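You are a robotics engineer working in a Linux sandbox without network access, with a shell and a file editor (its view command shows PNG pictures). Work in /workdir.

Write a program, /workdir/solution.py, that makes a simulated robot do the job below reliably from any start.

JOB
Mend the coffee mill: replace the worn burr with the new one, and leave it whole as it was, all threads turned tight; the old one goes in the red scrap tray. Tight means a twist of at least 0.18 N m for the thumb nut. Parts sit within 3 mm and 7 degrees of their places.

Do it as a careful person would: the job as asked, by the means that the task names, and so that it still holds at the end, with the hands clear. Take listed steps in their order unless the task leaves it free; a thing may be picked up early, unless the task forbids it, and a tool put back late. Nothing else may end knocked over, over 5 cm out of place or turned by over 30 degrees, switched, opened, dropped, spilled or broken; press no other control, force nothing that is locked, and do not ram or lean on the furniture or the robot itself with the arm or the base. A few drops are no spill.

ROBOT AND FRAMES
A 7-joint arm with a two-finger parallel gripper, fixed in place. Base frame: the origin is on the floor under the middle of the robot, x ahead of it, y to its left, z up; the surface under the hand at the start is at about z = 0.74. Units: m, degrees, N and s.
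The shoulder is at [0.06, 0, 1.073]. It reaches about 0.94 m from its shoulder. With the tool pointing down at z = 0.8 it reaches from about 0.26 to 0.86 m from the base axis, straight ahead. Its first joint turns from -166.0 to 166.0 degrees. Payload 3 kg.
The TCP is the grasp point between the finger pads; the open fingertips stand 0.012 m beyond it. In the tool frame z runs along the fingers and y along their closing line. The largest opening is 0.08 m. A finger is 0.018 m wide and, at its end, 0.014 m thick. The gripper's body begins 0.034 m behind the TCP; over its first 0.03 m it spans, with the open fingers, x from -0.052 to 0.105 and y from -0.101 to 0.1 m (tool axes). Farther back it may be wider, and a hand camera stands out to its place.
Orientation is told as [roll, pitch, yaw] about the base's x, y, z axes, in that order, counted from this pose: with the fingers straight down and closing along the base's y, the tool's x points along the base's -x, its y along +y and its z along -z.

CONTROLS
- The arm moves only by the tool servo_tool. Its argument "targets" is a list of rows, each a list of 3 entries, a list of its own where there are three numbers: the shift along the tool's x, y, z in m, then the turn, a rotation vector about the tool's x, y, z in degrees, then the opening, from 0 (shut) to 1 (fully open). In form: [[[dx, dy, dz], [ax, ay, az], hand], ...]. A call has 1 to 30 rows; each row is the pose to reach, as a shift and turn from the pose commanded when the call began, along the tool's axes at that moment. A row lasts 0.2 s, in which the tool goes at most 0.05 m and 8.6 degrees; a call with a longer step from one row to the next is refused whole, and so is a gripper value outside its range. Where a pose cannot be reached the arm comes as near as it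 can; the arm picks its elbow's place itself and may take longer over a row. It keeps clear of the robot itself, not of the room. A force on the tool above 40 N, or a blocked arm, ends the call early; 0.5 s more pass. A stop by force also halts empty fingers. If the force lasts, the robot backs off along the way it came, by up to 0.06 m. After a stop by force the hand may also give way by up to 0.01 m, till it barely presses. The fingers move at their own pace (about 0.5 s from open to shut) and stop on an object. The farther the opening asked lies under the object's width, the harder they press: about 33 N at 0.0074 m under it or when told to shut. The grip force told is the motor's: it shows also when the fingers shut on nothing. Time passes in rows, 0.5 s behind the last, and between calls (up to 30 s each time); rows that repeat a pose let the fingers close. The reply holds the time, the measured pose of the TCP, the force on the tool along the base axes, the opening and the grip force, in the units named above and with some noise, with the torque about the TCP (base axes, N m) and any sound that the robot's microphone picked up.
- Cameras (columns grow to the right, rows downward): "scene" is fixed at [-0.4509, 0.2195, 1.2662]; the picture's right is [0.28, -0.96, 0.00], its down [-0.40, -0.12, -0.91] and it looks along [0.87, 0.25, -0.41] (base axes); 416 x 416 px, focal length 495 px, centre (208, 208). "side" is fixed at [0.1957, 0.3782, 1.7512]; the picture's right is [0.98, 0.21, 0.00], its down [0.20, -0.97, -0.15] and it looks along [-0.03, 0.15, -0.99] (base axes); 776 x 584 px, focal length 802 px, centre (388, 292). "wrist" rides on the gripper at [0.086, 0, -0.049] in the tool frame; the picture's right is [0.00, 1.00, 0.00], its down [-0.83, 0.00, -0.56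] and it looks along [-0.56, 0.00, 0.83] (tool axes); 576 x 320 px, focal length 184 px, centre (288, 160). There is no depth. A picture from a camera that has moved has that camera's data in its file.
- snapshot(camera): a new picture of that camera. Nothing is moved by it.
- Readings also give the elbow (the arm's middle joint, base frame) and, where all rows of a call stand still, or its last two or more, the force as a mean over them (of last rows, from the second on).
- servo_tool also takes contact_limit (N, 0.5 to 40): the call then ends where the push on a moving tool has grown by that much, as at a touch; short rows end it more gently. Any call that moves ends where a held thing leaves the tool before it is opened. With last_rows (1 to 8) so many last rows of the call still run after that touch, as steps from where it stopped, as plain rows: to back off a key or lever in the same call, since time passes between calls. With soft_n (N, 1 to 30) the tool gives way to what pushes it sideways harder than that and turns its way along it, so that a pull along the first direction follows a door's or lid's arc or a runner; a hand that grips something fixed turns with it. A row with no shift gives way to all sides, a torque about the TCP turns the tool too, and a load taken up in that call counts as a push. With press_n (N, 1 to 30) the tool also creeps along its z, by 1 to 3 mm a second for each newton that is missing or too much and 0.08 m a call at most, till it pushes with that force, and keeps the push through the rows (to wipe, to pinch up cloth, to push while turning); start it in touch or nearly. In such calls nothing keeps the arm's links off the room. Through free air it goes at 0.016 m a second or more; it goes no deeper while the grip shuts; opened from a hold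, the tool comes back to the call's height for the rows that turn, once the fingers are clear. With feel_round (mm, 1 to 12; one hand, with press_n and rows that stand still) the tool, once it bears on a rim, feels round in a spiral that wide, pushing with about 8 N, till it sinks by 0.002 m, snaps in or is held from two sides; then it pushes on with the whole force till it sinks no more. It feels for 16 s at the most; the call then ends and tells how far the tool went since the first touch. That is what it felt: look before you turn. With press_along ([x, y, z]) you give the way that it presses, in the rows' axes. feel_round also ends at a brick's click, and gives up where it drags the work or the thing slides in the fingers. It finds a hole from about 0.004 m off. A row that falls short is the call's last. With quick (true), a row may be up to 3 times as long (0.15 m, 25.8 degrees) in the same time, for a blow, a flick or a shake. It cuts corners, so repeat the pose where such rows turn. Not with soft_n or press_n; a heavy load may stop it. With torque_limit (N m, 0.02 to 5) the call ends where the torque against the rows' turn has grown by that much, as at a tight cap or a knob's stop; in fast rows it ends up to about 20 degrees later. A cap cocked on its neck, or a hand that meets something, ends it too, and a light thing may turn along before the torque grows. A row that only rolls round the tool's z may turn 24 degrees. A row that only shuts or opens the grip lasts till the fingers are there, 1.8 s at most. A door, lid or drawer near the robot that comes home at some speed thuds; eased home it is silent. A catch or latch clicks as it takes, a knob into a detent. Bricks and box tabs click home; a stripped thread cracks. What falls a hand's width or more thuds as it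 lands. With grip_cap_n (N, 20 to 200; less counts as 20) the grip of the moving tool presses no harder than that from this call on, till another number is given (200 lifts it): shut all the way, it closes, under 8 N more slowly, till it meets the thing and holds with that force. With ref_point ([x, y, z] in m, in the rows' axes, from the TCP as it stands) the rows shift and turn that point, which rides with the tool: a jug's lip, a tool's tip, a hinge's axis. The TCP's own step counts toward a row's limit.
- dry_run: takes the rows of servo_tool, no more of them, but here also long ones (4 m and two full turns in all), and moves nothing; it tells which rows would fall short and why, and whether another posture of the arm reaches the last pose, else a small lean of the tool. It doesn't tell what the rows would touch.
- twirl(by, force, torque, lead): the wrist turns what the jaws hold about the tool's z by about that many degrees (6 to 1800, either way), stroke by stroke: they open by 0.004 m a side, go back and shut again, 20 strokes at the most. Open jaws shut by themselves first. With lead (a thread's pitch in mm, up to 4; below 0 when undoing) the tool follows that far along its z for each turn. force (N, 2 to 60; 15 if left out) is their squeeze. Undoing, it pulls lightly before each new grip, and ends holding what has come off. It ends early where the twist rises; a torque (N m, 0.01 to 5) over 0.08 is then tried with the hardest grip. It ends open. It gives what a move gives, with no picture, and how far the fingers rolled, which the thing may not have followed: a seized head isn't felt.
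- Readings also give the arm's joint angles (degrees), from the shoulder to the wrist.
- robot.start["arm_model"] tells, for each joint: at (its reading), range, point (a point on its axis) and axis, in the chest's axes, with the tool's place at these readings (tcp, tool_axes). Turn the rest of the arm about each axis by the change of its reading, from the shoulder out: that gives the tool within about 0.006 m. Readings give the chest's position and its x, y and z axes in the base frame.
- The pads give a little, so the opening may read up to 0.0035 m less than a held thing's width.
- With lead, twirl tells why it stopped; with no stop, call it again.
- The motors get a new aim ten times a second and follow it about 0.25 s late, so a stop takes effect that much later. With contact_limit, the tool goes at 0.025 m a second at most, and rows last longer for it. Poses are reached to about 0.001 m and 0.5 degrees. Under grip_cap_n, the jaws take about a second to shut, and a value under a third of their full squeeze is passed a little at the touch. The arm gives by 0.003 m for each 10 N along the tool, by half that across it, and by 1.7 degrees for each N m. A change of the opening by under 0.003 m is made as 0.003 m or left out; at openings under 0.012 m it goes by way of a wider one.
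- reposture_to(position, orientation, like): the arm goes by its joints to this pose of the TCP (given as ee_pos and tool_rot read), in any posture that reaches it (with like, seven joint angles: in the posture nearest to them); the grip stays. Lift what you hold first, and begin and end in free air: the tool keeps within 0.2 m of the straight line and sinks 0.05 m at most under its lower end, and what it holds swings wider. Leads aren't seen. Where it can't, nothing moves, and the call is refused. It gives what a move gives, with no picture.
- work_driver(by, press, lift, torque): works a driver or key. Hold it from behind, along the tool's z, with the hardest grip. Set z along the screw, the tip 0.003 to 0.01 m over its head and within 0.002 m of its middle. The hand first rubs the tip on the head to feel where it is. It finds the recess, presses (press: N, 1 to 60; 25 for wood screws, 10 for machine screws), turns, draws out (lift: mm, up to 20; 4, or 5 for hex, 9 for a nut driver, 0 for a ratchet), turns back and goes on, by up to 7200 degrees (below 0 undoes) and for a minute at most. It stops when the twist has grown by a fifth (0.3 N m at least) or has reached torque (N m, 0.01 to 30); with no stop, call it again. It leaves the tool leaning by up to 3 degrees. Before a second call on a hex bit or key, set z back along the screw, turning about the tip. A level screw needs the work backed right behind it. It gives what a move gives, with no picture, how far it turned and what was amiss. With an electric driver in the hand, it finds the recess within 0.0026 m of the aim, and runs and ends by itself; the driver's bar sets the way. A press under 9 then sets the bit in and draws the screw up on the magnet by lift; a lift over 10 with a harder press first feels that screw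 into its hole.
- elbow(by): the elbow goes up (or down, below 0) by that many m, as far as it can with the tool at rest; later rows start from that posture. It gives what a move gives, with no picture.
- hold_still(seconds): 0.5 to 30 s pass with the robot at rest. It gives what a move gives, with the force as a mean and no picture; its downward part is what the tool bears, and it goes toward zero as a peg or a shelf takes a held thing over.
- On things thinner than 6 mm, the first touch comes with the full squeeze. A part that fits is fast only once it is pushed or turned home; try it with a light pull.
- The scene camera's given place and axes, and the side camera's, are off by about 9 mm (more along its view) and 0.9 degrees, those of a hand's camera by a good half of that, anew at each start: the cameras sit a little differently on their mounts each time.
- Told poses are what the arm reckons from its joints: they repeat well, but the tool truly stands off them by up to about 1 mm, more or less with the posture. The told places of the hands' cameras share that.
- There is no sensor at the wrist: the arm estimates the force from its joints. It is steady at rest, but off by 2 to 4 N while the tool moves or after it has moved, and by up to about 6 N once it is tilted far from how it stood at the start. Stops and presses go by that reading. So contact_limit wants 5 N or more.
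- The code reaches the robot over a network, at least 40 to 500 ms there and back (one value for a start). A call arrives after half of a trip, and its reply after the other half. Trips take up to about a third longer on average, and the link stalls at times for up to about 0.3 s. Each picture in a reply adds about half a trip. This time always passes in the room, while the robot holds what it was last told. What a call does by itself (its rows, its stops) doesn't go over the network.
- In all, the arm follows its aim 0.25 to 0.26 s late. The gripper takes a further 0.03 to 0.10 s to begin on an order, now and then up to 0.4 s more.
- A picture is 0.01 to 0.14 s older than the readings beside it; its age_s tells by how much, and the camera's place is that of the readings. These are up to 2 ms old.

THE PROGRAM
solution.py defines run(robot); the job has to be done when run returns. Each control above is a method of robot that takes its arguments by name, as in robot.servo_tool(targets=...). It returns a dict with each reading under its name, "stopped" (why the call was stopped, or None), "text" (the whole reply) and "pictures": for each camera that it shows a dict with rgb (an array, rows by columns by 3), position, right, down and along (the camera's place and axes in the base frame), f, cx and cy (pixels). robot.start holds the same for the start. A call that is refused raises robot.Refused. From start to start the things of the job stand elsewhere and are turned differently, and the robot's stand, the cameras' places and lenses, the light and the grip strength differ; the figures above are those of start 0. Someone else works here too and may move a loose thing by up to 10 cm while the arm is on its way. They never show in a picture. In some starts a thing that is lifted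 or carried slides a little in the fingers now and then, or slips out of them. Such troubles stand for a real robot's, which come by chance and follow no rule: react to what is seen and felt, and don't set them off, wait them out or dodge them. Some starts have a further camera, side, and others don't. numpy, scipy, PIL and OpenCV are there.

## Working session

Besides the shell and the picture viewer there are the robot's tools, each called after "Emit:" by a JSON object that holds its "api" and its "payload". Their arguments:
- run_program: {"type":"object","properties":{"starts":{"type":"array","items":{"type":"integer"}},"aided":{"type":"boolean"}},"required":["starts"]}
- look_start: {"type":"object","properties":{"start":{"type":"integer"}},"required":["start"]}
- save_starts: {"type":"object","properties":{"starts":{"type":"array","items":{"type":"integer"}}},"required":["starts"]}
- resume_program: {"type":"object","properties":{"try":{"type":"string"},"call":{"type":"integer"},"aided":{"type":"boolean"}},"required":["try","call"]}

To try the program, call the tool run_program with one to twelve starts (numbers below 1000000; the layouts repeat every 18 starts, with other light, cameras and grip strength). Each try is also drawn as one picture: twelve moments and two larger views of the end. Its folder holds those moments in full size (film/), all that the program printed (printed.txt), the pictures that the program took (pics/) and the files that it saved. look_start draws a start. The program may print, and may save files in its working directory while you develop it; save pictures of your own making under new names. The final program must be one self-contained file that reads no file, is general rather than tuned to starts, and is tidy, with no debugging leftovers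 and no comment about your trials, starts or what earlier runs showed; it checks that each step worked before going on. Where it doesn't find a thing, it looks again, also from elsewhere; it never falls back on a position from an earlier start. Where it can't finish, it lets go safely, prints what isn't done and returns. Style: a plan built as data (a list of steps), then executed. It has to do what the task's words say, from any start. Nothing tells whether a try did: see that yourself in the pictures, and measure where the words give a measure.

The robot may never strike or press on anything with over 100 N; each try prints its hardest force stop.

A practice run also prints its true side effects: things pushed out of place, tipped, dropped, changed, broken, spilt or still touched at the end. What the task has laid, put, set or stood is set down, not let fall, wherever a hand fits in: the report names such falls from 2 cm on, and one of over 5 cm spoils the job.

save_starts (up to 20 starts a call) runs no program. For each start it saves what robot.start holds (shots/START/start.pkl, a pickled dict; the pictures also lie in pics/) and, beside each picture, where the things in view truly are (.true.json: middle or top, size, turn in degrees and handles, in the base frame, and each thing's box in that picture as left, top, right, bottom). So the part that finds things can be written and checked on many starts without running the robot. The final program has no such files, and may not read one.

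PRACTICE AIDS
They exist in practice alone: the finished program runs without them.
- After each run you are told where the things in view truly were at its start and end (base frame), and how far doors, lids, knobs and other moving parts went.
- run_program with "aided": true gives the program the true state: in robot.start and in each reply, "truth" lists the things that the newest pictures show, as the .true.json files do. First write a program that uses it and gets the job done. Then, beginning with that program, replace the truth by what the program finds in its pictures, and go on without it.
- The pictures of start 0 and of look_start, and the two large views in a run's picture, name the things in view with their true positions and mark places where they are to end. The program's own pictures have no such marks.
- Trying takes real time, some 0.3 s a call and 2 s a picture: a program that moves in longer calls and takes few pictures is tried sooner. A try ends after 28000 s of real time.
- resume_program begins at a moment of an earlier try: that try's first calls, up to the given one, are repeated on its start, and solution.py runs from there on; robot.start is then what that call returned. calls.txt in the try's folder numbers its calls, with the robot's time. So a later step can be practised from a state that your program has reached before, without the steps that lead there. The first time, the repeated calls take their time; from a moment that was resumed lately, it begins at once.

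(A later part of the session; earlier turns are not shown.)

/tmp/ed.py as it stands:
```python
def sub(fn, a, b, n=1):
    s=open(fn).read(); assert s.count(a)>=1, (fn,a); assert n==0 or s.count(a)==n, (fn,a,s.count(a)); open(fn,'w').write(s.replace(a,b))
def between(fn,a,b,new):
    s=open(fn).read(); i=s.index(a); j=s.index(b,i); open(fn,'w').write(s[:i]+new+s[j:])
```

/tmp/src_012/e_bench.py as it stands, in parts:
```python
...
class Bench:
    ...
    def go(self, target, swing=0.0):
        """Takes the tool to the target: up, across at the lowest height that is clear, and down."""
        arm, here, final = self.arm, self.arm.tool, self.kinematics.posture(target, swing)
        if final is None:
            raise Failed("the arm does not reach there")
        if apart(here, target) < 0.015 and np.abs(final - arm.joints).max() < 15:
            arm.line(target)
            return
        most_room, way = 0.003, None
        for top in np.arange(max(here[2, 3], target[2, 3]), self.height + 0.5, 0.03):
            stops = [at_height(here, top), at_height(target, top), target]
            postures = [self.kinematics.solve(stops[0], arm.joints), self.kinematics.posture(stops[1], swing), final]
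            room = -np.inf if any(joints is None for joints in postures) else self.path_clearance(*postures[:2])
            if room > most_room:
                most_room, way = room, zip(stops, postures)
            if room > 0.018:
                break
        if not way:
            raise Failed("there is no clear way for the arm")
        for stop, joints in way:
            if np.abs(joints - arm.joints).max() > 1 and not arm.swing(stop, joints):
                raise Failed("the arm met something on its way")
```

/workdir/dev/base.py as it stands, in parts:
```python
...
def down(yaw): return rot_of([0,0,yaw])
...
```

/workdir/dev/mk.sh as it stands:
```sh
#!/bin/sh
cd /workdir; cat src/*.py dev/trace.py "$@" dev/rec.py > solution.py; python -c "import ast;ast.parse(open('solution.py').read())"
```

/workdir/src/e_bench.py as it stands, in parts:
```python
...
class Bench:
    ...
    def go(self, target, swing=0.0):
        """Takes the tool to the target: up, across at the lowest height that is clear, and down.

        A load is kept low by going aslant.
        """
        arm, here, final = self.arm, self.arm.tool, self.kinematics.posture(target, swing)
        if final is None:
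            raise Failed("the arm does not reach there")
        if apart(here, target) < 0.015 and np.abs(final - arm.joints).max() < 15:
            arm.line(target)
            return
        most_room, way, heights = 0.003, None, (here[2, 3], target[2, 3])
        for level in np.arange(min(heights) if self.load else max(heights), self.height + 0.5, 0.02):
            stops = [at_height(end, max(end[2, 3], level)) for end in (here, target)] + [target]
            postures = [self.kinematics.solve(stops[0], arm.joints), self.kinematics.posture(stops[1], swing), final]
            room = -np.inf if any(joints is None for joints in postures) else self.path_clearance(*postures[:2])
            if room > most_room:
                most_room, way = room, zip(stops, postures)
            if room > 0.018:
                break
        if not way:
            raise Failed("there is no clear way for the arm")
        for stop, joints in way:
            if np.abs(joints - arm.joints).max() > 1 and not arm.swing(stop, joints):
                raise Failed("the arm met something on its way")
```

```bash
cd /workdir; python - <<'EOF'
import sys; sys.path.insert(0,'/tmp')
from ed import *
sub('src/e_bench.py','''        """Takes the tool to the target: up, across at the lowest height that is clear, and down.

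        A load is kept low by going aslant.
        """''','''        """Takes the tool to the target: up, across at the lowest height that is clear, and down."""''')
sub('src/e_bench.py','''        most_room, way, heights = 0.003, None, (here[2, 3], target[2, 3])
        for level in np.arange(min(heights) if self.load else max(heights), self.height + 0.5, 0.02):
''','''        most_room, way = 0.003, None
        for level in np.arange(max(here[2, 3], target[2, 3]) - 0.03 * bool(self.load), self.height + 0.5, 0.015):
''')
sub('src/e_bench.py','if room > 0.018:','if room > (0.012 if self.load else 0.018):')
EOF
dev/mk.sh
```

```text
(no output)
```

Emit:
{"api": "run_program", "payload": {"starts": [18,19,20,21,22,23,24,25,26,27,28,29], "aided": true}}

```text
start 18: the program ran to its end; ended at 819 s after 266 calls; force stops 0; side effects: cm crank is still touched; picture: runs/013_start18/film.png
truly, at the start (base frame, m): new burr middle [0.363, 0.62, 0.762], turned -120.0 degrees; mill crank middle [0.221, 0.574, 0.882], turned -75.0 degrees; thumb nut middle [0.212, 0.608, 0.89], turned -135.0 degrees; worn burr middle [0.212, 0.608, 0.844], turned -135.0 degrees; scrap top [0.085, 0.515, 0.744], turned -53.0 degrees; red scrap tray middle [0.085, 0.515, 0.75], turned -53.0 degrees; fermenting jar leaflet middle [0.429, 0.42, 0.873], turned 45.0 degrees
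truly, at the end (base frame, m): new burr middle [0.212, 0.608, 0.844], turned -29.0 degrees; mill crank middle [0.355, 0.699, 0.935], turned 36.0 degrees; thumb nut middle [0.039, 0.628, 0.747], turned -93.0 degrees; worn burr middle [0.086, 0.518, 0.766], turned 141.0 degrees; scrap top [0.085, 0.515, 0.744], turned -53.0 degrees; tower ring middle [0.562, 0.817, 0.75], turned -135.0 degrees; tower ring middle [0.438, 0.94, 0.75], turned -135.0 degrees; fermenting jar leaflet middle [0.429, 0.42, 0.873], turned 45.0 degrees; amber coffee chamber middle [0.583, 0.994, 0.773], turned -135.0 degrees; small carafe middle [0.657, 0.919, 0.776], turned -135.0 degrees; red scrap tray middle [0.085, 0.515, 0.75], turned -53.0 degrees; coffee tower leaflet middle [0.787, 0.768, 0.873], turned -135.0 degrees
-0.1 
  carry stance 0.000 sw0 lean0 [0.085 0.517 0.787]
  spot scrap tray [(0.65, 0), (0.32, 0), (0.26, 0)] (0.0845 0.5109 0.7401 t0 y129) 
  short -0.5 (goal tilt 0)

# put_on new burr 275.7   plan_grasp stance 0.002 sw0 lean-0 [0.364 0.619 0.783]
  spot new burr [(0.46, 0), (0.14, 0), (0.12, 0)] (0.3627 0.6211 0.7401 t0 y0) 
  carry stance 0.020 sw0 lean-0 [0.212 0.608 0.865]
  hold moved [-0.4  0.6  3.2] [-0.3 -3.   0. ]
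  short 42.6 (goal tilt 0)
  felt z0.1287  it sank and bears again, or is held from 
  on spindle new burr 1.3 

# put_on crank 316.4   plan_grasp stance 0.014 sw0 lean-0 [0.147 0.4   0.755]
  spot crank [(0.71, 0), (0.41, 0), (0.34, 0)] (0.1468 0.4000 0.7401 t0 y48) 
The crank slipped out of the fingers.
  SLIP crank at 0.215 from mill, z 0.140 clock 347.9 TRUE c[0.13, 0.467, 0.757] t125 y-26.0
  lying crank [(0.54, 90), (0.37, 0), (0.35, 90)] (0.0928 0.4748 0.7553 t90 y-29)
  examine crank [(0.28, 0), (0.27, 168), (0.26, 90)] NO TRUE c[0.13, 0.467, 0.757] t125 y-26.0
  examine crank [(0.28, 90), (0.27, 168), (0.18, 90)] NO TRUE c[0.13, 0.467, 0.757] t125 y-26.0
  lying crank [(0.26, 90), (0.25, 168), (0.22, 0)] (0.2852 0.5872 0.7513 t90 y-83)
  lying crank [(0.35, 0), (0.34, 90), (0.33, 0)] (0.4961 0.7907 0.7401 t0 y-36)
  lying crank [(0.38, 90), (0.38, 90), (0.37, 90)] (0.0054 0.6731 0.7513 t90 y-134)
  lying crank [(0.46, 90), (0.43, 90)] (0.0899 0.4725 0.7553 t90 y-30)
  examine crank [(0.59, 119), (0.27, 90), (0.26, 90)] ('(0.0926 0.4707 0.7664 t119 y-26)', array([0.1299, 0.4672, 0.7574])) TRUE c[0.13, 0.467, 0.757] t125 y-26.0
  plan_grasp None
  plan_grasp None
  plan_grasp stance 0.204 sw0 lean24 [0.161 0.453 0.765]
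  carry stance 0.207 sw-30 lean-21 [0.387 0.715 0.767]
  short -6.4 (goal tilt 75)
  examine crank [(0.55, 67), (0.46, 90), (0.33, 0)] ('(0.3349 0.6674 0.7494 t67 y36)', array([0.3554, 0.6999, 0.7532])) TRUE c[0.355, 0.7, 0.753] t72 y36.0
  plan_grasp None
  plan_grasp stance 0.084 sw-60 lean6 [0.38  0.725 0.762]
  carry stance 0.105 sw0 lean54 [0.111 0.662 0.768]
REFUSED reposture_to it found no way there; nothing moved
Stopped, as it found no way there; nothing moved. Not done: put the crank on; put the thumb nut on; run the thumb nut down; tighten the thumb nut; check the mill; check the scrap tray.

# withdraw 811.2   carry stance 0.105 sw0 lean54 [0.111 0.662 0.768]
REFUSED reposture_to it found no way there; nothing moved
The hand is not clear, as it found no way there; nothing moved.
real 2456 s, cpu 881 s

start 19: the program ran to its end; ended at 621 s after 304 calls; force stops 0; side effects: none; picture: runs/013_start19/film.png
truly, at the start (base frame, m): new burr middle [0.347, 0.66, 0.762], turned 91.0 degrees; mill crank middle [0.557, 0.575, 0.882], turned 15.0 degrees; thumb nut middle [0.523, 0.566, 0.89], turned -45.0 degrees; worn burr middle [0.523, 0.566, 0.844], turned -45.0 degrees; scrap top [0.581, 0.413, 0.744], turned 24.0 degrees; red scrap tray middle [0.581, 0.413, 0.75], turned 24.0 degrees
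truly, at the end (base frame, m): new burr middle [0.523, 0.566, 0.844], turned 120.0 degrees; mill crank middle [0.556, 0.575, 0.882], turned 16.0 degrees; thumb nut middle [0.523, 0.566, 0.89], turned -50.0 degrees; worn burr middle [0.583, 0.414, 0.766], turned -23.0 degrees; scrap top [0.581, 0.413, 0.744], turned 24.0 degrees; red scrap tray middle [0.581, 0.413, 0.75], turned 24.0 degrees
ew burr [(0.44, 0), (0.26, 0), (0.24, 0)] (0.3470 0.6601 0.7401 t0 y0) 

# take thumb nut 42.6 1.4 1.4 2.2 3.0 3.7 4.4 5.7 5.5 6.9 7.8 8.2 
# park thumb nut 190.6   carry stance 0.016 sw0 lean-0 [0.356 0.57  0.755]
  short 0.8 (goal tilt 0)

# park crank 209.2   plan_grasp stance 0.011 sw0 lean-0 [0.524 0.566 0.882]
  on spindle crank -0.4 -0.0
  carry stance 0.027 sw0 lean0 [0.476 0.398 0.754]
  hold moved [-0.1 -0.3 -1.9] [0.1 3.8 0.5]
  short 0.9 (goal tilt 0)
  examine crank [(0.61, 2), (0.6, 0), (0.35, 0)] ('(0.4768 0.3979 0.7408 t0 y105)', array([0.4678, 0.4322, 0.7563])) TRUE c[0.467, 0.431, 0.755] t0 y104.0

# scrap worn burr 258.1   plan_grasp stance 0.020 sw0 lean-0 [0.524 0.566 0.865]
  on spindle worn burr 2.7 
  carry stance 0.000 sw0 lean-0 [0.584 0.415 0.787]
  hold moved [ 0.2 -0.1  0.5] [ 0.1 -0.1 -0. ]
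  spot scrap tray [(0.68, 0), (0.32, 0), (0.08, 0)] (0.5821 0.4154 0.7401 t0 y24) 
  short 2.3 (goal tilt 0)

# put_on new burr 315.6   plan_grasp stance 0.000 sw0 lean-0 [0.347 0.66  0.783]
  spot new burr [(0.53, 0), (0.21, 0), (0.18, 0)] (0.3489 0.6611 0.7401 t0 y-0) 
  carry stance 0.020 sw0 lean0 [0.524 0.566 0.865]
  hold moved [-0.2 -0.1 -0.3] [0. 0. 0.]
  short 70.3 (goal tilt 0)
  felt z0.1249  it sank and bears again, or is held from 
  on spindle new burr 0.5 

# put_on crank 360.5   plan_grasp stance 0.034 sw0 lean10 [0.477 0.398 0.757]
  spot crank [(0.69, 0), (0.49, 0), (0.31, 0)] (0.4761 0.3977 0.7401 t0 y105) 
  hold moved [ 0.2 -0.  -0.8] [-0.   2.9  0. ]
  short 0.8 (goal tilt 0)
  felt z0.1422  it sank and bears again, or is held from 
  on spindle crank -1.0 1.7

# put_on thumb nut 405.8   plan_grasp stance 0.000 sw0 lean-0 [0.356 0.57  0.755]
  spot thumb nut [(0.76, 0), (0.21, 0), (0.11, 0)] (0.3587 0.5701 0.7401 t0 y0) 
  carry stance 0.000 sw0 lean0 [0.523 0.565 0.905]
  short 3.2 (goal tilt 0)
  felt z0.1651  it sank and bears again, or is held from 
  on spindle thumb nut 7.3 

# run_down 436.5 8.2 8.4 7.6 6.9 6.3 4.9 4.2 3.4 2.7 2.0 1.3 0.8 0.5 
# tighten 580.6 0.7 -0.06 -0.05 0.14 0.11 0.22 0.41 0.20 0.11 0.14 0.01 -0.12 -0.17 0.23 0.34 0.27 
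# check_mill 608.5   on spindle thumb nut -0.3 
  on spindle crank 0.9 -0.1

# check_scrap worn burr 611.7   spot scrap tray [(0.83, 0), (0.22, 0), (0.14, 0)] (0.5829 0.4144 0.7401 t0 y24) 
  spot worn burr [(0.73, 0), (0.38, 0), (0.1, 0)] (0.5840 0.4138 0.7441 t0 y0) 
The mill has its new burr, and the worn one is in the scrap tray.

# withdraw 616.0 real 1298 s, cpu 105 s

start 20: the program ran to its end; ended at 2410 s after 735 calls; force stops 0; side effects: none; picture: runs/013_start20/film.png
truly, at the start (base frame, m): new burr middle [0.542, 0.48, 0.762], turned 87.0 degrees; mill crank middle [0.415, 0.504, 0.882], turned 15.0 degrees; thumb nut middle [0.382, 0.495, 0.89], turned -45.0 degrees; worn burr middle [0.382, 0.495, 0.844], turned -45.0 degrees; scrap top [0.444, 0.337, 0.744], turned 11.0 degrees
truly, at the end (base frame, m): new burr middle [0.382, 0.496, 0.844], turned 76.0 degrees; mill crank middle [0.416, 0.501, 0.882], turned 10.0 degrees; thumb nut middle [0.382, 0.495, 0.89], turned 13.0 degrees; worn burr middle [0.447, 0.339, 0.766], turned -4.0 degrees; scrap top [0.444, 0.337, 0.744], turned 11.0 degrees; red scrap tray middle [0.444, 0.337, 0.75], turned 11.0 degrees
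e crank [(0.28, 72), (0.27, 168), (0.26, 90)] NO TRUE c[0.318, 0.693, 0.753] t72 y89.0
  lying crank [(0.24, 90), (0.23, 90), (0.22, 90)] (0.4847 0.2382 0.7512 t90 y-128)
  lying crank [(0.43, 90), (0.41, 0), (0.4, 90)] (0.7175 0.6556 0.7512 t90 y-146)
  examine crank [(0.15, 168), (0.15, 0), (0.14, 168)] NO TRUE c[0.318, 0.693, 0.753] t72 y89.0
  examine crank [(0.18, 0), (0.17, 90), (0.17, 0)] NO TRUE c[0.318, 0.693, 0.753] t72 y89.0
  lying crank [(0.54, 90), (0.41, 90), (0.41, 0)] (0.3038 0.6573 0.7512 t90 y90)
  examine crank [(0.61, 74), (0.42, 90), (0.33, 90)] ('(0.3039 0.6578 0.7501 t74 y89)', array([0.3192, 0.6932, 0.7526])) TRUE c[0.318, 0.693, 0.753] t72 y89.0
  plan_grasp None
  plan_grasp stance 0.057 sw0 lean-21 [0.313 0.657 0.758]
  carry stance 0.083 sw0 lean27 [0.306 0.661 0.757]
  hold moved [0.8 0.  0.6] [-0.2  3.   0.3]
  short 5.8 (goal tilt 25)
  examine crank [(0.75, 0), (0.36, 0), (0.32, 90)] ('(0.3022 0.6695 0.7400 t0 y29)', array([0.3332, 0.6866, 0.7555])) TRUE c[0.332, 0.687, 0.755] t0 y29.0
  plan_grasp stance 0.009 sw0 lean-0 [0.302 0.67  0.754]
  spot crank [(0.78, 0), (0.4, 0), (0.39, 0)] (0.3019 0.6698 0.7400 t0 y29) 
  short 0.6 (goal tilt 0)
  felt z0.1412  it sank and bears again, or is held from 
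  on spindle crank -1.8 -0.6

# put_on thumb nut 2120.5   plan_grasp stance 0.000 sw0 lean-0 [0.215 0.559 0.754]
  spot thumb nut [(0.66, 0), (0.19, 0), (0.19, 0)] (0.2157 0.5602 0.7400 t0 y0) 
  carry stance 0.000 sw0 lean-0 [0.383 0.495 0.904]
  hold moved [0.3 0.  0.5] [ 0.   0.1 -0. ]
  short 0.3 (goal tilt 0)
  on spindle thumb nut 6.4 

# run_down 2149.3 7.7 8.3 6.2 5.6 5.1 4.4 3.3 3.2 2.2 1.5 1.4 
# tighten 2277.9 1.4 -0.16 0.09 -0.04 -0.06 -0.03 -0.03 0.02 0.05 -0.07 -0.06 -0.23 -0.26 -0.18 -0.03 0.05 0.00 -0.21 -0.07 -0.08 0.03 -0.23 -0.03 -0.10 -0.08 -0.01 -0.13 0.18 -0.02 -0.03 -0.11 0.06 -0.01 -0.18 0.00 -0.15 -0.14 0.08 -0.23 0.14 -0.01 0.06 0.00 0.05 -0.02 -0.14 0.12 0.07 0.25 0.27 0.26 0.9 -0.09 0.13 -0.18 0.05 0.24 0.19 0.22 0.19 0.11 0.05 0.03 0.10 0.26 0.09 0.07 0.01 0.05 -0.02 0.02 -0.32 0.17 0.38 0.23 0.05 0.11 -0.01 0.11 0.06 0.31 
# check_mill 2398.5   on spindle thumb nut 0.9 
  on spindle crank -1.7 -4.0

# check_scrap worn burr 2400.2   spot scrap tray [(0.74, 0), (0.19, 0), (0.11, 0)] (0.4468 0.3378 0.7400 t0 y12) 
  spot worn burr [(0.65, 0), (0.35, 0), (0.04, 0)] (0.4483 0.3370 0.7440 t0 y-0) 
The mill has its new burr, and the worn one is in the scrap tray.

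# withdraw 2405.4 real 6263 s, cpu 2541 s

start 21: the program ran to its end; ended at 605 s after 287 calls; force stops 0; side effects: none; picture: runs/013_start21/film.png
truly, at the start (base frame, m): new burr middle [0.554, -0.684, 0.762], turned -97.0 degrees; mill crank middle [0.575, -0.557, 0.882], turned -75.0 degrees; thumb nut middle [0.566, -0.523, 0.89], turned -135.0 degrees; worn burr middle [0.566, -0.523, 0.844], turned -135.0 degrees; scrap top [0.407, -0.519, 0.744], turned -47.0 degrees
truly, at the end (base frame, m): new burr middle [0.566, -0.523, 0.844], turned -157.0 degrees; mill crank middle [0.574, -0.557, 0.882], turned -76.0 degrees; thumb nut middle [0.566, -0.523, 0.89], turned 99.0 degrees; worn burr middle [0.405, -0.519, 0.766], turned 133.0 degrees; scrap top [0.407, -0.519, 0.744], turned -47.0 degrees; red scrap tray middle [0.407, -0.519, 0.75], turned -47.0 degrees
9 -0.5352 0.7400 t0 y45) 
  spot leaflet stand [(0.91, 0), (0.57, 0), (0.48, 0)] (0.7799 -0.7115 0.7399 t0 y-45) 
  spot scrap tray [(0.81, 0), (0.5, 0), (0.22, 0)] (0.4046 -0.5190 0.7399 t0 y133) 
  spot new burr [(0.45, 0), (0.25, 0), (0.24, 0)] (0.5531 -0.6841 0.7399 t0 y0) 

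# take thumb nut 44.9 -0.4 0.2 0.8 1.6 2.4 3.1 3.8 4.6 5.1 5.7 6.6 
# park thumb nut 185.8   carry stance 0.000 sw0 lean-0 [ 0.63  -0.355  0.754]
  hold moved [0.2 0.  0.3] [ 0.  -0.1 -0. ]
  short -0.5 (goal tilt 0)

# park crank 205.5   plan_grasp stance 0.011 sw0 lean-0 [ 0.566 -0.523  0.881]
  on spindle crank -0.4 0.2
  carry stance 0.014 sw0 lean-0 [ 0.69  -0.367  0.755]
  hold moved [ 0.5  0.1 -0.7] [-0.   3.6  0. ]
  short -0.5 (goal tilt 0)

# scrap worn burr 239.0   plan_grasp stance 0.020 sw0 lean-0 [ 0.566 -0.523  0.865]
  on spindle worn burr 0.1 
  carry stance 0.000 sw0 lean-0 [ 0.405 -0.519  0.787]
  hold moved [0.2 0.2 0.3] [-0.2  0.   0. ]
  spot scrap tray [(0.69, 0), (0.28, 0), (0.2, 0)] (0.4085 -0.5193 0.7399 t0 y133) 
  short -0.3 (goal tilt 0)

# put_on new burr 271.9   plan_grasp stance 0.034 sw60 lean20 [ 0.553 -0.684  0.785]
  spot new burr [(0.65, 0), (0.19, 0), (0.1, 0)] (0.5540 -0.6841 0.7399 t0 y-0) 
  carry stance 0.017 sw0 lean20 [ 0.566 -0.523  0.867]
  short -0.3 (goal tilt 0)
  on spindle new burr 3.0 

# put_on crank 341.0   plan_grasp stance 0.009 sw0 lean-0 [ 0.69  -0.367  0.754]
  spot crank [(0.69, 0), (0.49, 0), (0.34, 0)] (0.6906 -0.3676 0.7399 t0 y-1) 
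  hold moved [ 0.9  0.3 -0.3] [-0.2  4.3 -0.7]
  short 0.5 (goal tilt 0)
  felt z0.1412  it sank and bears again, or is held from 
  on spindle crank -1.0 -0.7

# put_on thumb nut 393.3   plan_grasp stance 0.000 sw0 lean-0 [ 0.63  -0.355  0.754]
  spot thumb nut [(0.82, 0), (0.25, 0), (0.22, 0)] (0.6304 -0.3544 0.7399 t0 y0) 
  carry stance 0.000 sw0 lean0 [ 0.566 -0.523  0.905]
  short 0.7 (goal tilt 0)
  felt z0.1654  it sank and bears again, or is held from 
  on spindle thumb nut 6.5 

# run_down 422.9 7.6 7.1 5.9 5.3 4.7 4.0 3.2 2.6 1.8 1.3 0.2 -0.5 -0.1 
# tighten 573.4 -0.2 0.08 0.13 0.24 0.43 0.37 0.23 0.32 
# check_mill 590.6   on spindle thumb nut -0.9 
  on spindle crank -1.0 -0.7

# check_scrap worn burr 594.7   spot scrap tray [(0.79, 0), (0.19, 0), (0.13, 0)] (0.4079 -0.5205 0.7399 t0 y133) 
  spot worn burr [(0.73, 0), (0.42, 0), (0.09, 0)] (0.4039 -0.5185 0.7439 t0 y0) 
The mill has its new burr, and the worn one is in the scrap tray.

# withdraw 600.0 real 1286 s, cpu 112 s

start 22: the program ran to its end; ended at 676 s after 388 calls; force stops 0; side effects: none; picture: runs/013_start22/film.png
truly, at the start (base frame, m): new burr middle [0.215, 0.482, 0.762], turned -161.0 degrees; mill crank middle [0.416, 0.504, 0.882], turned 15.0 degrees; thumb nut middle [0.382, 0.495, 0.89], turned -45.0 degrees; worn burr middle [0.382, 0.495, 0.844], turned -45.0 degrees; scrap top [0.389, 0.358, 0.744], turned 46.0 degrees; red scrap tray middle [0.389, 0.358, 0.75], turned 46.0 degrees
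truly, at the end (base frame, m): new burr middle [0.382, 0.495, 0.844], turned -118.0 degrees; mill crank middle [0.416, 0.502, 0.882], turned 11.0 degrees; thumb nut middle [0.382, 0.495, 0.89], turned -125.0 degrees; worn burr middle [0.388, 0.342, 0.766], turned -86.0 degrees; scrap top [0.389, 0.358, 0.744], turned 46.0 degrees; red scrap tray middle [0.389, 0.358, 0.75], turned 46.0 degrees
2 0.5 0.2] [-0.3  0.1  0. ]
  spot scrap tray [(0.47, 0), (0.27, 0), (0.24, 0)] (0.3959 0.3656 0.7396 t0 y46) 
  carry stance 0.004 sw0 lean-0 [0.388 0.343 0.787]
  spot scrap tray [(0.55, 0), (0.5, 0), (0.38, 0)] (0.3887 0.3588 0.7396 t0 y46) 
  carry stance 0.003 sw0 lean-0 [0.374 0.343 0.787]
  spot scrap tray [(0.56, 0), (0.27, 0), (0.26, 0)] (0.3952 0.3650 0.7396 t0 y47) 
  carry stance 0.006 sw0 lean-0 [0.388 0.342 0.787]
  spot scrap tray [(0.48, 0), (0.33, 0), (0.26, 0)] (0.3945 0.3637 0.7396 t0 y46) 
  short 0.1 (goal tilt 0)

# put_on new burr 293.6   plan_grasp stance 0.000 sw0 lean-0 [0.212 0.483 0.783]
  spot new burr [(0.55, 0), (0.23, 0), (0.21, 0)] (0.2622 0.4300 0.7396 t0 y0) 
  reach_for False 
  plan_grasp stance 0.004 sw0 lean-0 [0.262 0.43  0.783]
  spot new burr [(0.54, 0), (0.21, 0), (0.18, 0)] (0.2629 0.4307 0.7396 t0 y0) 
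  carry stance 0.020 sw0 lean0 [0.381 0.495 0.865]
  short -0.0 (goal tilt 0)
  on spindle new burr 1.4 

# put_on crank 326.2   plan_grasp stance 0.009 sw0 lean-10 [0.209 0.615 0.755]
  spot crank [(0.79, 0), (0.45, 0), (0.4, 0)] (0.2090 0.6163 0.7396 t0 y44) 
  hold moved [-0.3 -0.2 -0.7] [0.1 0.4 0.6]
  short 0.8 (goal tilt 0)
  felt z0.1430  it sank and bears again, or is held from 
  on spindle crank -0.1 -0.4

# put_on thumb nut 390.0   plan_grasp stance 0.000 sw0 lean-0 [0.317 0.666 0.754]
  spot thumb nut [(0.79, 0), (0.08, 0), (0.04, 0)] (0.3174 0.6669 0.7396 t0 y-0) 
  carry stance 0.000 sw0 lean0 [0.381 0.495 0.904]
  short 0.6 (goal tilt 0)
  felt z0.1650 
  on spindle thumb nut 6.5 

# run_down 432.2 8.4 7.8 7.0 6.3 5.5 4.0 3.9 3.4 1.9 1.8 1.0 0.5 0.6 
# tighten 565.1 0.7 0.14 0.22 0.06 0.05 -0.02 -0.03 -0.20 -0.06 0.14 0.00 -0.02 0.07 0.04 -0.03 -0.19 0.04 0.03 0.15 0.18 0.00 -0.07 -0.18 -0.36 -0.10 0.14 0.09 0.08 0.05 -0.09 -0.15 -0.07 0.01 0.09 -0.06 -0.18 0.04 -0.19 -0.17 -0.06 0.05 0.15 0.21 0.01 0.03 -0.18 -0.22 -0.06 0.16 0.15 0.05 0.1 -0.19 0.06 0.02 0.27 -0.03 -0.10 -0.12 -0.13 -0.27 0.10 0.23 0.10 -0.07 -0.10 -0.26 -0.19 -0.18 0.13 0.21 0.01 0.10 0.01 -0.03 -0.16 -0.03 0.27 0.18 0.07 -0.04 -0.05 -0.05 -0.31 -0.03 0.33 
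# check_mill 665.6   on spindle thumb nut -0.8 
  on spindle crank -0.6 -4.3

# check_scrap worn burr 668.3   spot scrap tray [(0.73, 0), (0.26, 0), (0.26, 0)] (0.3896 0.3577 0.7396 t0 y46) 
  spot worn burr [(0.73, 0), (0.3, 0), (0.11, 0)] (0.3863 0.3406 0.7436 t0 y-0) 
The mill has its new burr, and the worn one is in the scrap tray.

# withdraw 672.4 real 1625 s, cpu 117 s

start 23: the program ran to its end; ended at 630 s after 306 calls; force stops 0; side effects: none; picture: runs/013_start23/film.png
truly, at the start (base frame, m): new burr middle [0.828, -0.391, 0.762], turned 147.0 degrees; mill crank middle [0.681, -0.451, 0.882], turned -75.0 degrees; thumb nut middle [0.672, -0.417, 0.89], turned -135.0 degrees; worn burr middle [0.672, -0.417, 0.844], turned -135.0 degrees; scrap top [0.512, -0.435, 0.744], turned -50.0 degrees
truly, at the end (base frame, m): new burr middle [0.672, -0.417, 0.844], turned 50.0 degrees; mill crank middle [0.68, -0.451, 0.882], turned -76.0 degrees; thumb nut middle [0.672, -0.417, 0.89], turned -76.0 degrees; worn burr middle [0.513, -0.433, 0.766], turned 159.0 degrees; scrap top [0.512, -0.435, 0.744], turned -50.0 degrees; red scrap tray middle [0.512, -0.435, 0.75], turned -50.0 degrees
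-0.416  0.882]
  on spindle crank -0.7 -0.2
  carry stance 0.021 sw0 lean-0 [ 0.528 -0.56   0.755]
  hold moved [ 0.4  0.4 -1.1] [-0.1  4.1 -0.5]
  short -0.2 (goal tilt 0)

# scrap worn burr 226.6   plan_grasp stance 0.020 sw0 lean-0 [ 0.672 -0.416  0.865]
  on spindle worn burr -1.3 
  carry stance 0.000 sw0 lean-0 [ 0.514 -0.433  0.787]
  hold moved [0.1 0.4 0. ] [-0.2  0.  -0. ]
  spot scrap tray [(0.61, 0), (0.18, 0), (0.13, 0)] (0.5118 -0.4337 0.7402 t0 y129) 
  short -0.9 (goal tilt 0)

# put_on new burr 254.7   plan_grasp stance 0.058 sw30 lean28 [ 0.829 -0.391  0.787]
  spot new burr [(0.49, 0), (0.2, 0), (0.19, 0)] (0.8292 -0.3908 0.7402 t0 y0) 
  carry stance 0.015 sw0 lean28 [ 0.672 -0.417  0.869]
  hold moved [-16.4  -0.1 -14.9] [  0. -27.   0.]
  short 50.4 (goal tilt 0)
  felt z0.1400  it sank and bears again, or is held from 
  carry stance 0.018 sw0 lean55 [ 0.624 -0.289  0.787]
  short 2.7 (goal tilt 0)
  plan_grasp stance 0.007 sw0 lean-10 [ 0.624 -0.288  0.784]
  spot new burr [(0.5, 0), (0.31, 0), (0.23, 0)] (0.6111 -0.3128 0.7402 t0 y-0) 
  reach_for False 
  plan_grasp stance 0.012 sw0 lean-20 [ 0.611 -0.313  0.786]
  spot new burr [(0.55, 0), (0.22, 0), (0.21, 0)] (0.6111 -0.3125 0.7402 t0 y0) 
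  carry stance 0.017 sw0 lean-20 [ 0.673 -0.416  0.868]
  hold moved [-0.2  0.4 -0.4] [-0.2  0.   0.1]
  short 0.4 (goal tilt 0)
  on spindle new burr 0.7 

# put_on crank 379.6   plan_grasp stance 0.015 sw0 lean-0 [ 0.528 -0.56   0.755]
  spot crank [(0.67, 0), (0.34, 0), (0.34, 0)] (0.5288 -0.5600 0.7402 t0 y-1) 
  hold moved [0.3 0.  0.4] [-0.   0.2  0.3]
  short -0.5 (goal tilt 0)
  on spindle crank -0.7 -0.4

# put_on thumb nut 438.8   plan_grasp stance 0.000 sw0 lean-0 [ 0.736 -0.248  0.755]
  spot thumb nut [(0.75, 0), (0.23, 0), (0.08, 0)] (0.7370 -0.2464 0.7402 t0 y0) 
  carry stance 0.000 sw0 lean0 [ 0.673 -0.416  0.904]
  short 0.6 (goal tilt 0)
  felt z0.1648  it sank and bears again, or is held from 
  on spindle thumb nut 6.4 

# run_down 468.3 7.3 6.8 6.1 5.3 4.5 3.9 3.2 2.7 1.8 1.3 0.4 0.0 0.1 
# tighten 602.6 -0.2 0.34 0.34 0.23 0.39 0.31 0.61 0.45 
# check_mill 618.0   on spindle thumb nut -1.0 
  on spindle crank -0.5 -1.0

# check_scrap worn burr 620.9   spot scrap tray [(0.62, 0), (0.15, 0), (0.14, 0)] (0.5122 -0.4360 0.7402 t0 y129) 
  spot worn burr [(0.71, 0), (0.35, 0), (0.03, 0)] (0.5128 -0.4322 0.7442 t0 y-0) 
The mill has its new burr, and the worn one is in the scrap tray.

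# withdraw 625.4 real 1424 s, cpu 153 s

start 24: the program ran to its end; ended at 1210 s after 499 calls; force stops 0; side effects: none; picture: runs/013_start24/film.png
truly, at the start (base frame, m): new burr middle [0.225, 0.574, 0.762], turned 106.0 degrees; mill crank middle [0.416, 0.575, 0.882], turned 15.0 degrees; thumb nut middle [0.382, 0.566, 0.89], turned -45.0 degrees; worn burr middle [0.382, 0.566, 0.844], turned -45.0 degrees; scrap top [0.401, 0.427, 0.744], turned 54.0 degrees; red scrap tray middle [0.401, 0.427, 0.75], turned 54.0 degrees
truly, at the end (base frame, m): new burr middle [0.381, 0.565, 0.844], turned -149.0 degrees; mill crank middle [0.415, 0.574, 0.882], turned 14.0 degrees; thumb nut middle [0.382, 0.566, 0.89], turned 29.0 degrees; worn burr middle [0.411, 0.418, 0.766], turned -20.0 degrees; scrap top [0.401, 0.427, 0.744], turned 54.0 degrees; red scrap tray middle [0.401, 0.427, 0.75], turned 54.0 degrees
3, 98), (0.28, 0)] (0.2222 0.5749 0.7395 t0 y0)
  examine new burr [(0.56, 0), (0.28, 98), (0.23, 0)] ('(0.2226 0.5749 0.7395 t0 y0)', array([0.2226, 0.5749, 0.762 ])) TRUE c[0.222, 0.575, 0.762] t0 y105.0
  plan_grasp stance 0.000 sw0 lean-0 [0.223 0.575 0.783]
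  spot new burr [(0.36, 0), (0.26, 0), (0.2, 0)] NO TRUE c[0.222, 0.575, 0.762] t0 y105.0
  reach_for False 
  lying new burr [(0.44, 0), (0.3, 98), (0.3, 0)] (0.2233 0.5753 0.7395 t0 y0)
  examine new burr [(0.51, 0), (0.29, 98), (0.26, 98)] ('(0.2231 0.5754 0.7395 t0 y0)', array([0.2231, 0.5754, 0.762 ])) TRUE c[0.222, 0.575, 0.762] t0 y105.0
  plan_grasp stance 0.000 sw0 lean-0 [0.223 0.575 0.783]
  spot new burr [(0.32, 0), (0.2, 0), (0.17, 0)] NO TRUE c[0.222, 0.575, 0.762] t0 y105.0
  reach_for False 
  lying new burr [(0.46, 0), (0.31, 98), (0.31, 0)] (0.2224 0.5751 0.7395 t0 y0)
  examine new burr [(0.56, 0), (0.26, 98), (0.22, 98)] ('(0.2220 0.5749 0.7395 t0 y-0)', array([0.222 , 0.5749, 0.762 ])) TRUE c[0.222, 0.575, 0.762] t0 y105.0
  plan_grasp stance 0.000 sw0 lean-0 [0.222 0.575 0.783]
  spot new burr [(0.4, 0), (0.21, 0), (0.19, 0)] (0.2211 0.5744 0.7395 t0 y-0) 
  carry stance 0.020 sw0 lean-0 [0.382 0.566 0.865]
  hold moved [-1.  -0.1 -1.6] [ 0.1 -0.1 -0. ]
  short 16.7 (goal tilt 0)
  felt z0.1251  it sank and bears again, or is held from 
  on spindle new burr 1.4 

# put_on crank 939.7   plan_grasp stance 0.009 sw0 lean-0 [0.56  0.517 0.754]
  spot crank [(0.6, 0), (0.48, 0), (0.34, 0)] (0.5600 0.5167 0.7395 t0 y105) 
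  hold moved [-0.3  0.1 -0.4] [-0.  -0.1 -0.1]
  short 0.4 (goal tilt 0)
  on spindle crank -2.5 -0.6

# put_on thumb nut 976.1   plan_grasp stance 0.000 sw0 lean-0 [0.231 0.706 0.754]
  spot thumb nut [(0.82, 0), (0.34, 0), (0.03, 0)] (0.2325 0.7075 0.7395 t0 y0) 
  carry stance 0.000 sw0 lean0 [0.383 0.565 0.904]
  short 0.6 (goal tilt 0)
  felt z0.1652  it sank and bears again, or is held from 
  on spindle thumb nut 5.4 

# run_down 1006.6 9.2 9.0 7.9 5.9 6.7 5.6 3.9 3.3 2.3 2.2 1.4 0.5 1.6 1.4 
# tighten 1171.6 1.4 0.35 0.36 0.46 0.36 0.25 0.24 0.29 0.24 0.04 0.36 0.35 0.41 0.35 0.41 
# check_mill 1197.4   on spindle thumb nut 2.0 
  on spindle crank -1.6 -0.8

# check_scrap worn burr 1200.7   spot scrap tray [(0.8, 0), (0.24, 0), (0.16, 0)] (0.4036 0.4271 0.7395 t0 y54) 
  spot worn burr [(0.63, 0), (0.47, 0), (0.17, 0)] (0.4096 0.4166 0.7435 t0 y-0) 
The mill has its new burr, and the worn one is in the scrap tray.

# withdraw 1205.6 real 2451 s, cpu 417 s

start 25: the program ran to its end; ended at 507 s after 283 calls; force stops 0; side effects: none; picture: runs/013_start25/film.png
truly, at the start (base frame, m): new burr middle [0.201, 0.712, 0.762], turned 84.0 degrees; mill crank middle [0.15, 0.562, 0.882], turned -30.0 degrees; thumb nut middle [0.12, 0.58, 0.89], turned -90.0 degrees; worn burr middle [0.12, 0.58, 0.844], turned -90.0 degrees; scrap top [0.063, 0.442, 0.744], turned -36.0 degrees; fermenting jar leaflet middle [0.406, 0.6, 0.873], turned 90.0 degrees
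truly, at the end (base frame, m): new burr middle [0.12, 0.58, 0.844], turned -36.0 degrees; mill crank middle [0.15, 0.562, 0.882], turned -30.0 degrees; thumb nut middle [0.12, 0.58, 0.89], turned 138.0 degrees; worn burr middle [0.065, 0.439, 0.766], turned -78.0 degrees; scrap top [0.063, 0.442, 0.744], turned -36.0 degrees; red scrap tray middle [0.063, 0.442, 0.75], turned -36.0 degrees; fermenting jar leaflet middle [0.406, 0.6, 0.873], turned 90.0 degrees
 0.7400 t0 y1) 
  spot leaflet stand [(0.62, 0), (0.55, 0), (0.48, 0)] (0.4071 0.6001 0.7395 t0 y0) 
  spot scrap tray [(0.79, 0), (0.6, 0), (0.46, 0)] (0.0666 0.4388 0.7395 t0 y147) 
  spot new burr [(0.41, 0), (0.27, 0), (0.2, 0)] (0.2025 0.7124 0.7395 t0 y0) 

# take thumb nut 38.1 -0.4 0.3 1.1 1.8 2.4 3.2 3.9 4.4 5.2 5.9 6.8 
# park thumb nut 167.1   carry stance 0.003 sw0 lean-0 [0.033 0.728 0.754]
  hold moved [1.2 0.1 0.8] [-0.   2.7  0. ]
  short -0.6 (goal tilt 0)

# park crank 185.7   plan_grasp stance 0.011 sw0 lean-0 [0.121 0.58  0.881]
  on spindle crank 0.3 -0.3
  carry stance 0.013 sw0 lean-0 [0.226 0.408 0.754]
  hold moved [-0.1  0.2 -0.2] [ 0.  -0.1  0.2]
  short -0.2 (goal tilt 0)

# scrap worn burr 216.5   plan_grasp stance 0.020 sw0 lean-0 [0.121 0.58  0.865]
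  on spindle worn burr 1.6 
  carry stance 0.000 sw0 lean-0 [0.066 0.439 0.786]
  hold moved [-0.8  0.4  1.8] [-0.2 -2.6  0. ]
  spot scrap tray [(0.57, 0), (0.29, 0), (0.27, 0)] (0.0669 0.4423 0.7395 t0 y145) 
  short 0.4 (goal tilt 0)

# put_on new burr 243.7   plan_grasp stance 0.000 sw0 lean-0 [0.203 0.712 0.782]
  spot new burr [(0.69, 0), (0.26, 0), (0.19, 0)] (0.2019 0.7117 0.7395 t0 y0) 
  carry stance 0.020 sw0 lean-0 [0.121 0.58  0.864]
  hold moved [-0.4  0.  -0.4] [ 0.  -0.2 -0. ]
  short 16.7 (goal tilt 0)
  felt z0.1247  it sank and bears again, or is held from 
  on spindle new burr 1.2 

# put_on crank 285.1   plan_grasp stance 0.009 sw0 lean-0 [0.225 0.408 0.754]
  spot crank [(0.68, 0), (0.21, 0), (0.12, 0)] (0.2261 0.4087 0.7395 t0 y-149) 
  short 25.4 (goal tilt 0)
  felt z0.1414  it sank and bears again, or is held from 
  on spindle crank 1.7 -0.7

# put_on thumb nut 328.7   plan_grasp stance 0.000 sw0 lean-0 [0.033 0.728 0.754]
  spot thumb nut [(0.7, 0), (0.11, 0), (0.07, 0)] (0.0341 0.7286 0.7395 t0 y0) 
  carry stance 0.000 sw0 lean0 [0.121 0.58  0.904]
  short 0.7 (goal tilt 0)
  felt z0.1651  it sank and bears again, or is held from 
  on spindle thumb nut 7.1 

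# run_down 357.7 7.6 6.9 6.3 5.6 5.0 4.1 3.7 2.8 1.9 1.3 0.5 -0.1 -0.3 
# tighten 485.3 0.2 -0.08 -0.03 0.30 0.41 0.34 
# check_mill 496.9   on spindle thumb nut -0.5 
  on spindle crank 15.8 -3.5

# check_scrap worn burr 499.9   spot scrap tray [(0.73, 0), (0.59, 0), (0.31, 0)] (0.0649 0.4450 0.7395 t0 y145) 
  spot worn burr [(0.61, 0), (0.11, 0), (-0.01, 0)] (0.0668 0.4389 0.7435 t0 y0) 
The mill has its new burr, and the worn one is in the scrap tray.

# withdraw 503.2 real 1025 s, cpu 79 s

start 26: the program ran to its end; ended at 735 s after 342 calls; force stops 0; side effects: none; picture: runs/013_start26/film.png
truly, at the start (base frame, m): new burr middle [0.369, 0.341, 0.762], turned -178.0 degrees; mill crank middle [0.451, 0.469, 0.882], turned 15.0 degrees; thumb nut middle [0.417, 0.46, 0.89], turned -45.0 degrees; worn burr middle [0.417, 0.46, 0.844], turned -45.0 degrees; scrap top [0.494, 0.303, 0.744], turned 35.0 degrees; red scrap tray middle [0.494, 0.303, 0.75], turned 35.0 degrees
truly, at the end (base frame, m): new burr middle [0.417, 0.459, 0.844], turned -81.0 degrees; mill crank middle [0.45, 0.469, 0.882], turned 14.0 degrees; thumb nut middle [0.417, 0.46, 0.891], turned -105.0 degrees; worn burr middle [0.493, 0.307, 0.766], turned -9.0 degrees; scrap top [0.494, 0.303, 0.744], turned 35.0 degrees; red scrap tray middle [0.494, 0.303, 0.75], turned 35.0 degrees
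stance 0.000 sw0 lean-0 [0.353 0.628 0.754]
  hold moved [ 0.5 -0.2 -1.7] [0.  5.8 0.2]
  short 0.8 (goal tilt 0)
  examine crank [(0.64, 0), (0.36, 90), (0.31, 0)] ('(0.3536 0.6251 0.7394 t0 y75)', array([0.3629, 0.6593, 0.7549])) TRUE c[0.362, 0.659, 0.755] t0 y74.0

# scrap worn burr 286.8   plan_grasp stance 0.020 sw0 lean-0 [0.417 0.459 0.864]
  on spindle worn burr -0.4 
  carry stance 0.000 sw0 lean0 [0.492 0.306 0.787]
  spot scrap tray [(0.6, 0), (0.3, 0), (0.28, 0)] (0.4956 0.3038 0.7394 t0 y40) 
  short -0.4 (goal tilt 0)

# put_on new burr 336.3   plan_grasp stance 0.012 sw0 lean-20 [0.369 0.34  0.785]
  spot new burr [(0.38, 0), (0.17, 0), (0.16, 0)] NO TRUE c[0.333, 0.391, 0.762] t0 y-171.0
  reach_for False 
  lying new burr [(0.62, 0), (0.31, 98), (0.28, 98)] (0.3327 0.3910 0.7394 t0 y0)
  examine new burr [(0.53, 0), (0.23, 98), (0.22, 98)] ('(0.3338 0.3915 0.7394 t0 y0)', array([0.3338, 0.3915, 0.7619])) TRUE c[0.333, 0.391, 0.762] t0 y-171.0
  plan_grasp stance 0.018 sw0 lean-20 [0.334 0.391 0.785]
  spot new burr [(0.42, 0), (0.17, 0), (0.14, 0)] (0.3315 0.3899 0.7394 t0 y-0) 
  carry stance 0.018 sw0 lean-20 [0.417 0.46  0.867]
  short 14.6 (goal tilt 0)
  felt z0.1269  it sank and bears again, or is held from 
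  on spindle new burr 0.7 

# put_on crank 459.9   plan_grasp stance 0.009 sw0 lean-0 [0.354 0.625 0.754]
  spot crank [(0.69, 0), (0.34, 0), (0.33, 0)] (0.3531 0.6246 0.7394 t0 y74) 
  hold moved [ 0.1  0.2 -0.2] [-0.   1.  -0.4]
  short 0.1 (goal tilt 0)
  on spindle crank -1.8 0.8

# put_on thumb nut 498.0   plan_grasp stance 0.000 sw0 lean-0 [0.249 0.523 0.754]
  spot thumb nut [(0.75, 0), (0.19, 0)] (0.2492 0.5247 0.7394 t0 y0) 
  carry stance 0.000 sw0 lean0 [0.417 0.459 0.904]
  hold moved [ 1.2 -0.   0.9] [ 0.  3. -0.]
  short -0.4 (goal tilt 0)
  on spindle thumb nut 5.0 

# run_down 527.8 6.9 6.1 5.4 4.4 4.1 3.4 1.6 2.3 1.6 -0.3 -0.2 
# tighten 662.5 -0.8 0.17 -0.01 0.13 -0.01 0.11 0.06 -0.09 0.24 0.23 0.27 0.21 0.11 0.06 0.00 0.08 -0.15 -0.02 -0.06 -0.07 0.07 -0.01 0.00 0.16 0.02 0.00 0.00 0.03 -0.05 0.13 0.25 0.21 -0.08 0.14 0.27 0.17 0.18 0.29 
# check_mill 722.0   on spindle thumb nut -2.5 
  on spindle crank -1.4 -0.1

# check_scrap worn burr 724.4   spot scrap tray [(0.72, 0), (0.31, 0), (0.27, 0)] (0.4952 0.3057 0.7394 t0 y39) 
  spot worn burr [(0.72, 0), (0.35, 0), (0.1, 0)] (0.4928 0.3056 0.7434 t0 y0) 
The mill has its new burr, and the worn one is in the scrap tray.

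# withdraw 729.5 real 1601 s, cpu 131 s

start 27: the program ran to its end; ended at 636 s after 318 calls; force stops 0; side effects: none; picture: runs/013_start27/film.png
truly, at the start (base frame, m): new burr middle [0.398, 0.64, 0.762], turned 71.0 degrees; mill crank middle [0.486, 0.504, 0.882], turned 15.0 degrees; thumb nut middle [0.452, 0.495, 0.89], turned -45.0 degrees; worn burr middle [0.452, 0.495, 0.844], turned -45.0 degrees; scrap top [0.593, 0.383, 0.744], turned 34.0 degrees
truly, at the end (base frame, m): new burr middle [0.453, 0.495, 0.844], turned -121.0 degrees; mill crank middle [0.486, 0.503, 0.882], turned 13.0 degrees; thumb nut middle [0.452, 0.495, 0.89], turned -49.0 degrees; worn burr middle [0.594, 0.385, 0.766], turned 49.0 degrees; scrap top [0.593, 0.383, 0.744], turned 34.0 degrees; red scrap tray middle [0.593, 0.383, 0.75], turned 34.0 degrees; fermenting jar leaflet middle [0.641, 0.712, 0.873], turned 135.0 degrees
  hold moved [-0.2 -0.2 -0.4] [ 0.   0.1 -0. ]
  short 0.9 (goal tilt 0)

# park crank 206.5   plan_grasp stance 0.011 sw0 lean-0 [0.451 0.495 0.881]
  on spindle crank -0.7 0.0
  carry stance 0.009 sw0 lean0 [0.467 0.319 0.754]
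  hold moved [ 0.4  0.3 -1.5] [-0.1  4.7 -0.4]
  short 0.2 (goal tilt 0)

# scrap worn burr 238.5   plan_grasp stance 0.020 sw0 lean-0 [0.451 0.495 0.865]
  on spindle worn burr -1.5 
  carry stance 0.000 sw0 lean-0 [0.592 0.385 0.787]
  hold moved [-0.4  0.5 -0.8] [-0.3 -0.  -0. ]
  spot scrap tray [(0.66, 0), (0.44, 0), (0.19, 0)] (0.5916 0.3853 0.7399 t0 y33) 
  short -0.5 (goal tilt 0)

# put_on new burr 273.4   plan_grasp stance 0.004 sw0 lean-0 [0.395 0.64  0.783]
  spot new burr [(0.37, 0), (0.28, 0), (0.2, 0)] NO TRUE c[0.398, 0.64, 0.762] t0 y71.0
  reach_for False 
  lying new burr [(0.66, 0), (0.34, 98), (0.26, 0)] (0.3958 0.6396 0.7399 t0 y0)
  examine new burr [(0.66, 0), (0.23, 98), (0.2, 98)] ('(0.3962 0.6396 0.7399 t0 y0)', array([0.3962, 0.6396, 0.7624])) TRUE c[0.398, 0.64, 0.762] t0 y71.0
  plan_grasp stance 0.004 sw0 lean-0 [0.396 0.64  0.783]
  spot new burr [(0.46, 0), (0.3, 0), (0.17, 0)] (0.3967 0.6392 0.7399 t0 y0) 
  carry stance 0.020 sw0 lean-0 [0.451 0.495 0.865]
  short 13.9 (goal tilt 0)
  felt z0.1253  it sank and bears again, or is held from 
  on spindle new burr 1.1 

# put_on crank 384.9   plan_grasp stance 0.009 sw0 lean-0 [0.467 0.319 0.754]
  spot crank [(0.75, 0), (0.35, 0), (0.34, 0)] (0.4667 0.3196 0.7399 t0 y135) 
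  hold moved [ 0.2 -0.3 -0.3] [0.1 1.5 0.3]
  short -0.2 (goal tilt 0)
  on spindle crank -0.3 -0.2

# put_on thumb nut 419.4   plan_grasp stance 0.000 sw0 lean-0 [0.283 0.559 0.754]
  spot thumb nut [(0.53, 0), (0.13, 0)] (0.2839 0.5594 0.7399 t0 y-0) 
  carry stance 0.000 sw0 lean0 [0.451 0.495 0.904]
  short 0.7 (goal tilt 0)
  felt z0.1651  it sank and bears again, or is held from 
  on spindle thumb nut 7.1 

# run_down 455.7 8.0 7.3 6.5 5.9 5.2 4.5 3.7 3.0 2.4 1.7 0.8 0.2 0.2 
# tighten 594.7 0.2 0.09 0.17 0.22 0.33 0.39 0.64 0.30 0.35 0.32 0.31 0.14 0.17 0.47 0.44 0.28 0.40 0.28 0.16 0.14 0.31 0.53 
# check_mill 625.8   on spindle thumb nut -0.4 
  on spindle crank -0.2 -1.2

# check_scrap worn burr 628.2   spot scrap tray [(0.74, 0), (0.22, 0), (0.21, 0)] (0.5919 0.3861 0.7399 t0 y34) 
  spot worn burr [(0.78, 0), (0.34, 0), (0.03, 0)] (0.5922 0.3845 0.7439 t0 y-0) 
The mill has its new burr, and the worn one is in the scrap tray.

# withdraw 632.0 real 1422 s, cpu 118 s

start 28: the program ran to its end; ended at 944 s after 315 calls; force stops 0; side effects: none; picture: runs/013_start28/film.png
truly, at the start (base frame, m): new burr middle [0.611, 0.309, 0.762], turned -77.0 degrees; mill crank middle [0.612, 0.4, 0.882], turned -120.0 degrees; thumb nut middle [0.63, 0.43, 0.89], turned -180.0 degrees; worn burr middle [0.63, 0.43, 0.844], turned 180.0 degrees; scrap top [0.48, 0.515, 0.744], turned 91.0 degrees; fermenting jar leaflet middle [0.65, 0.144, 0.873], turned 0.0 degrees
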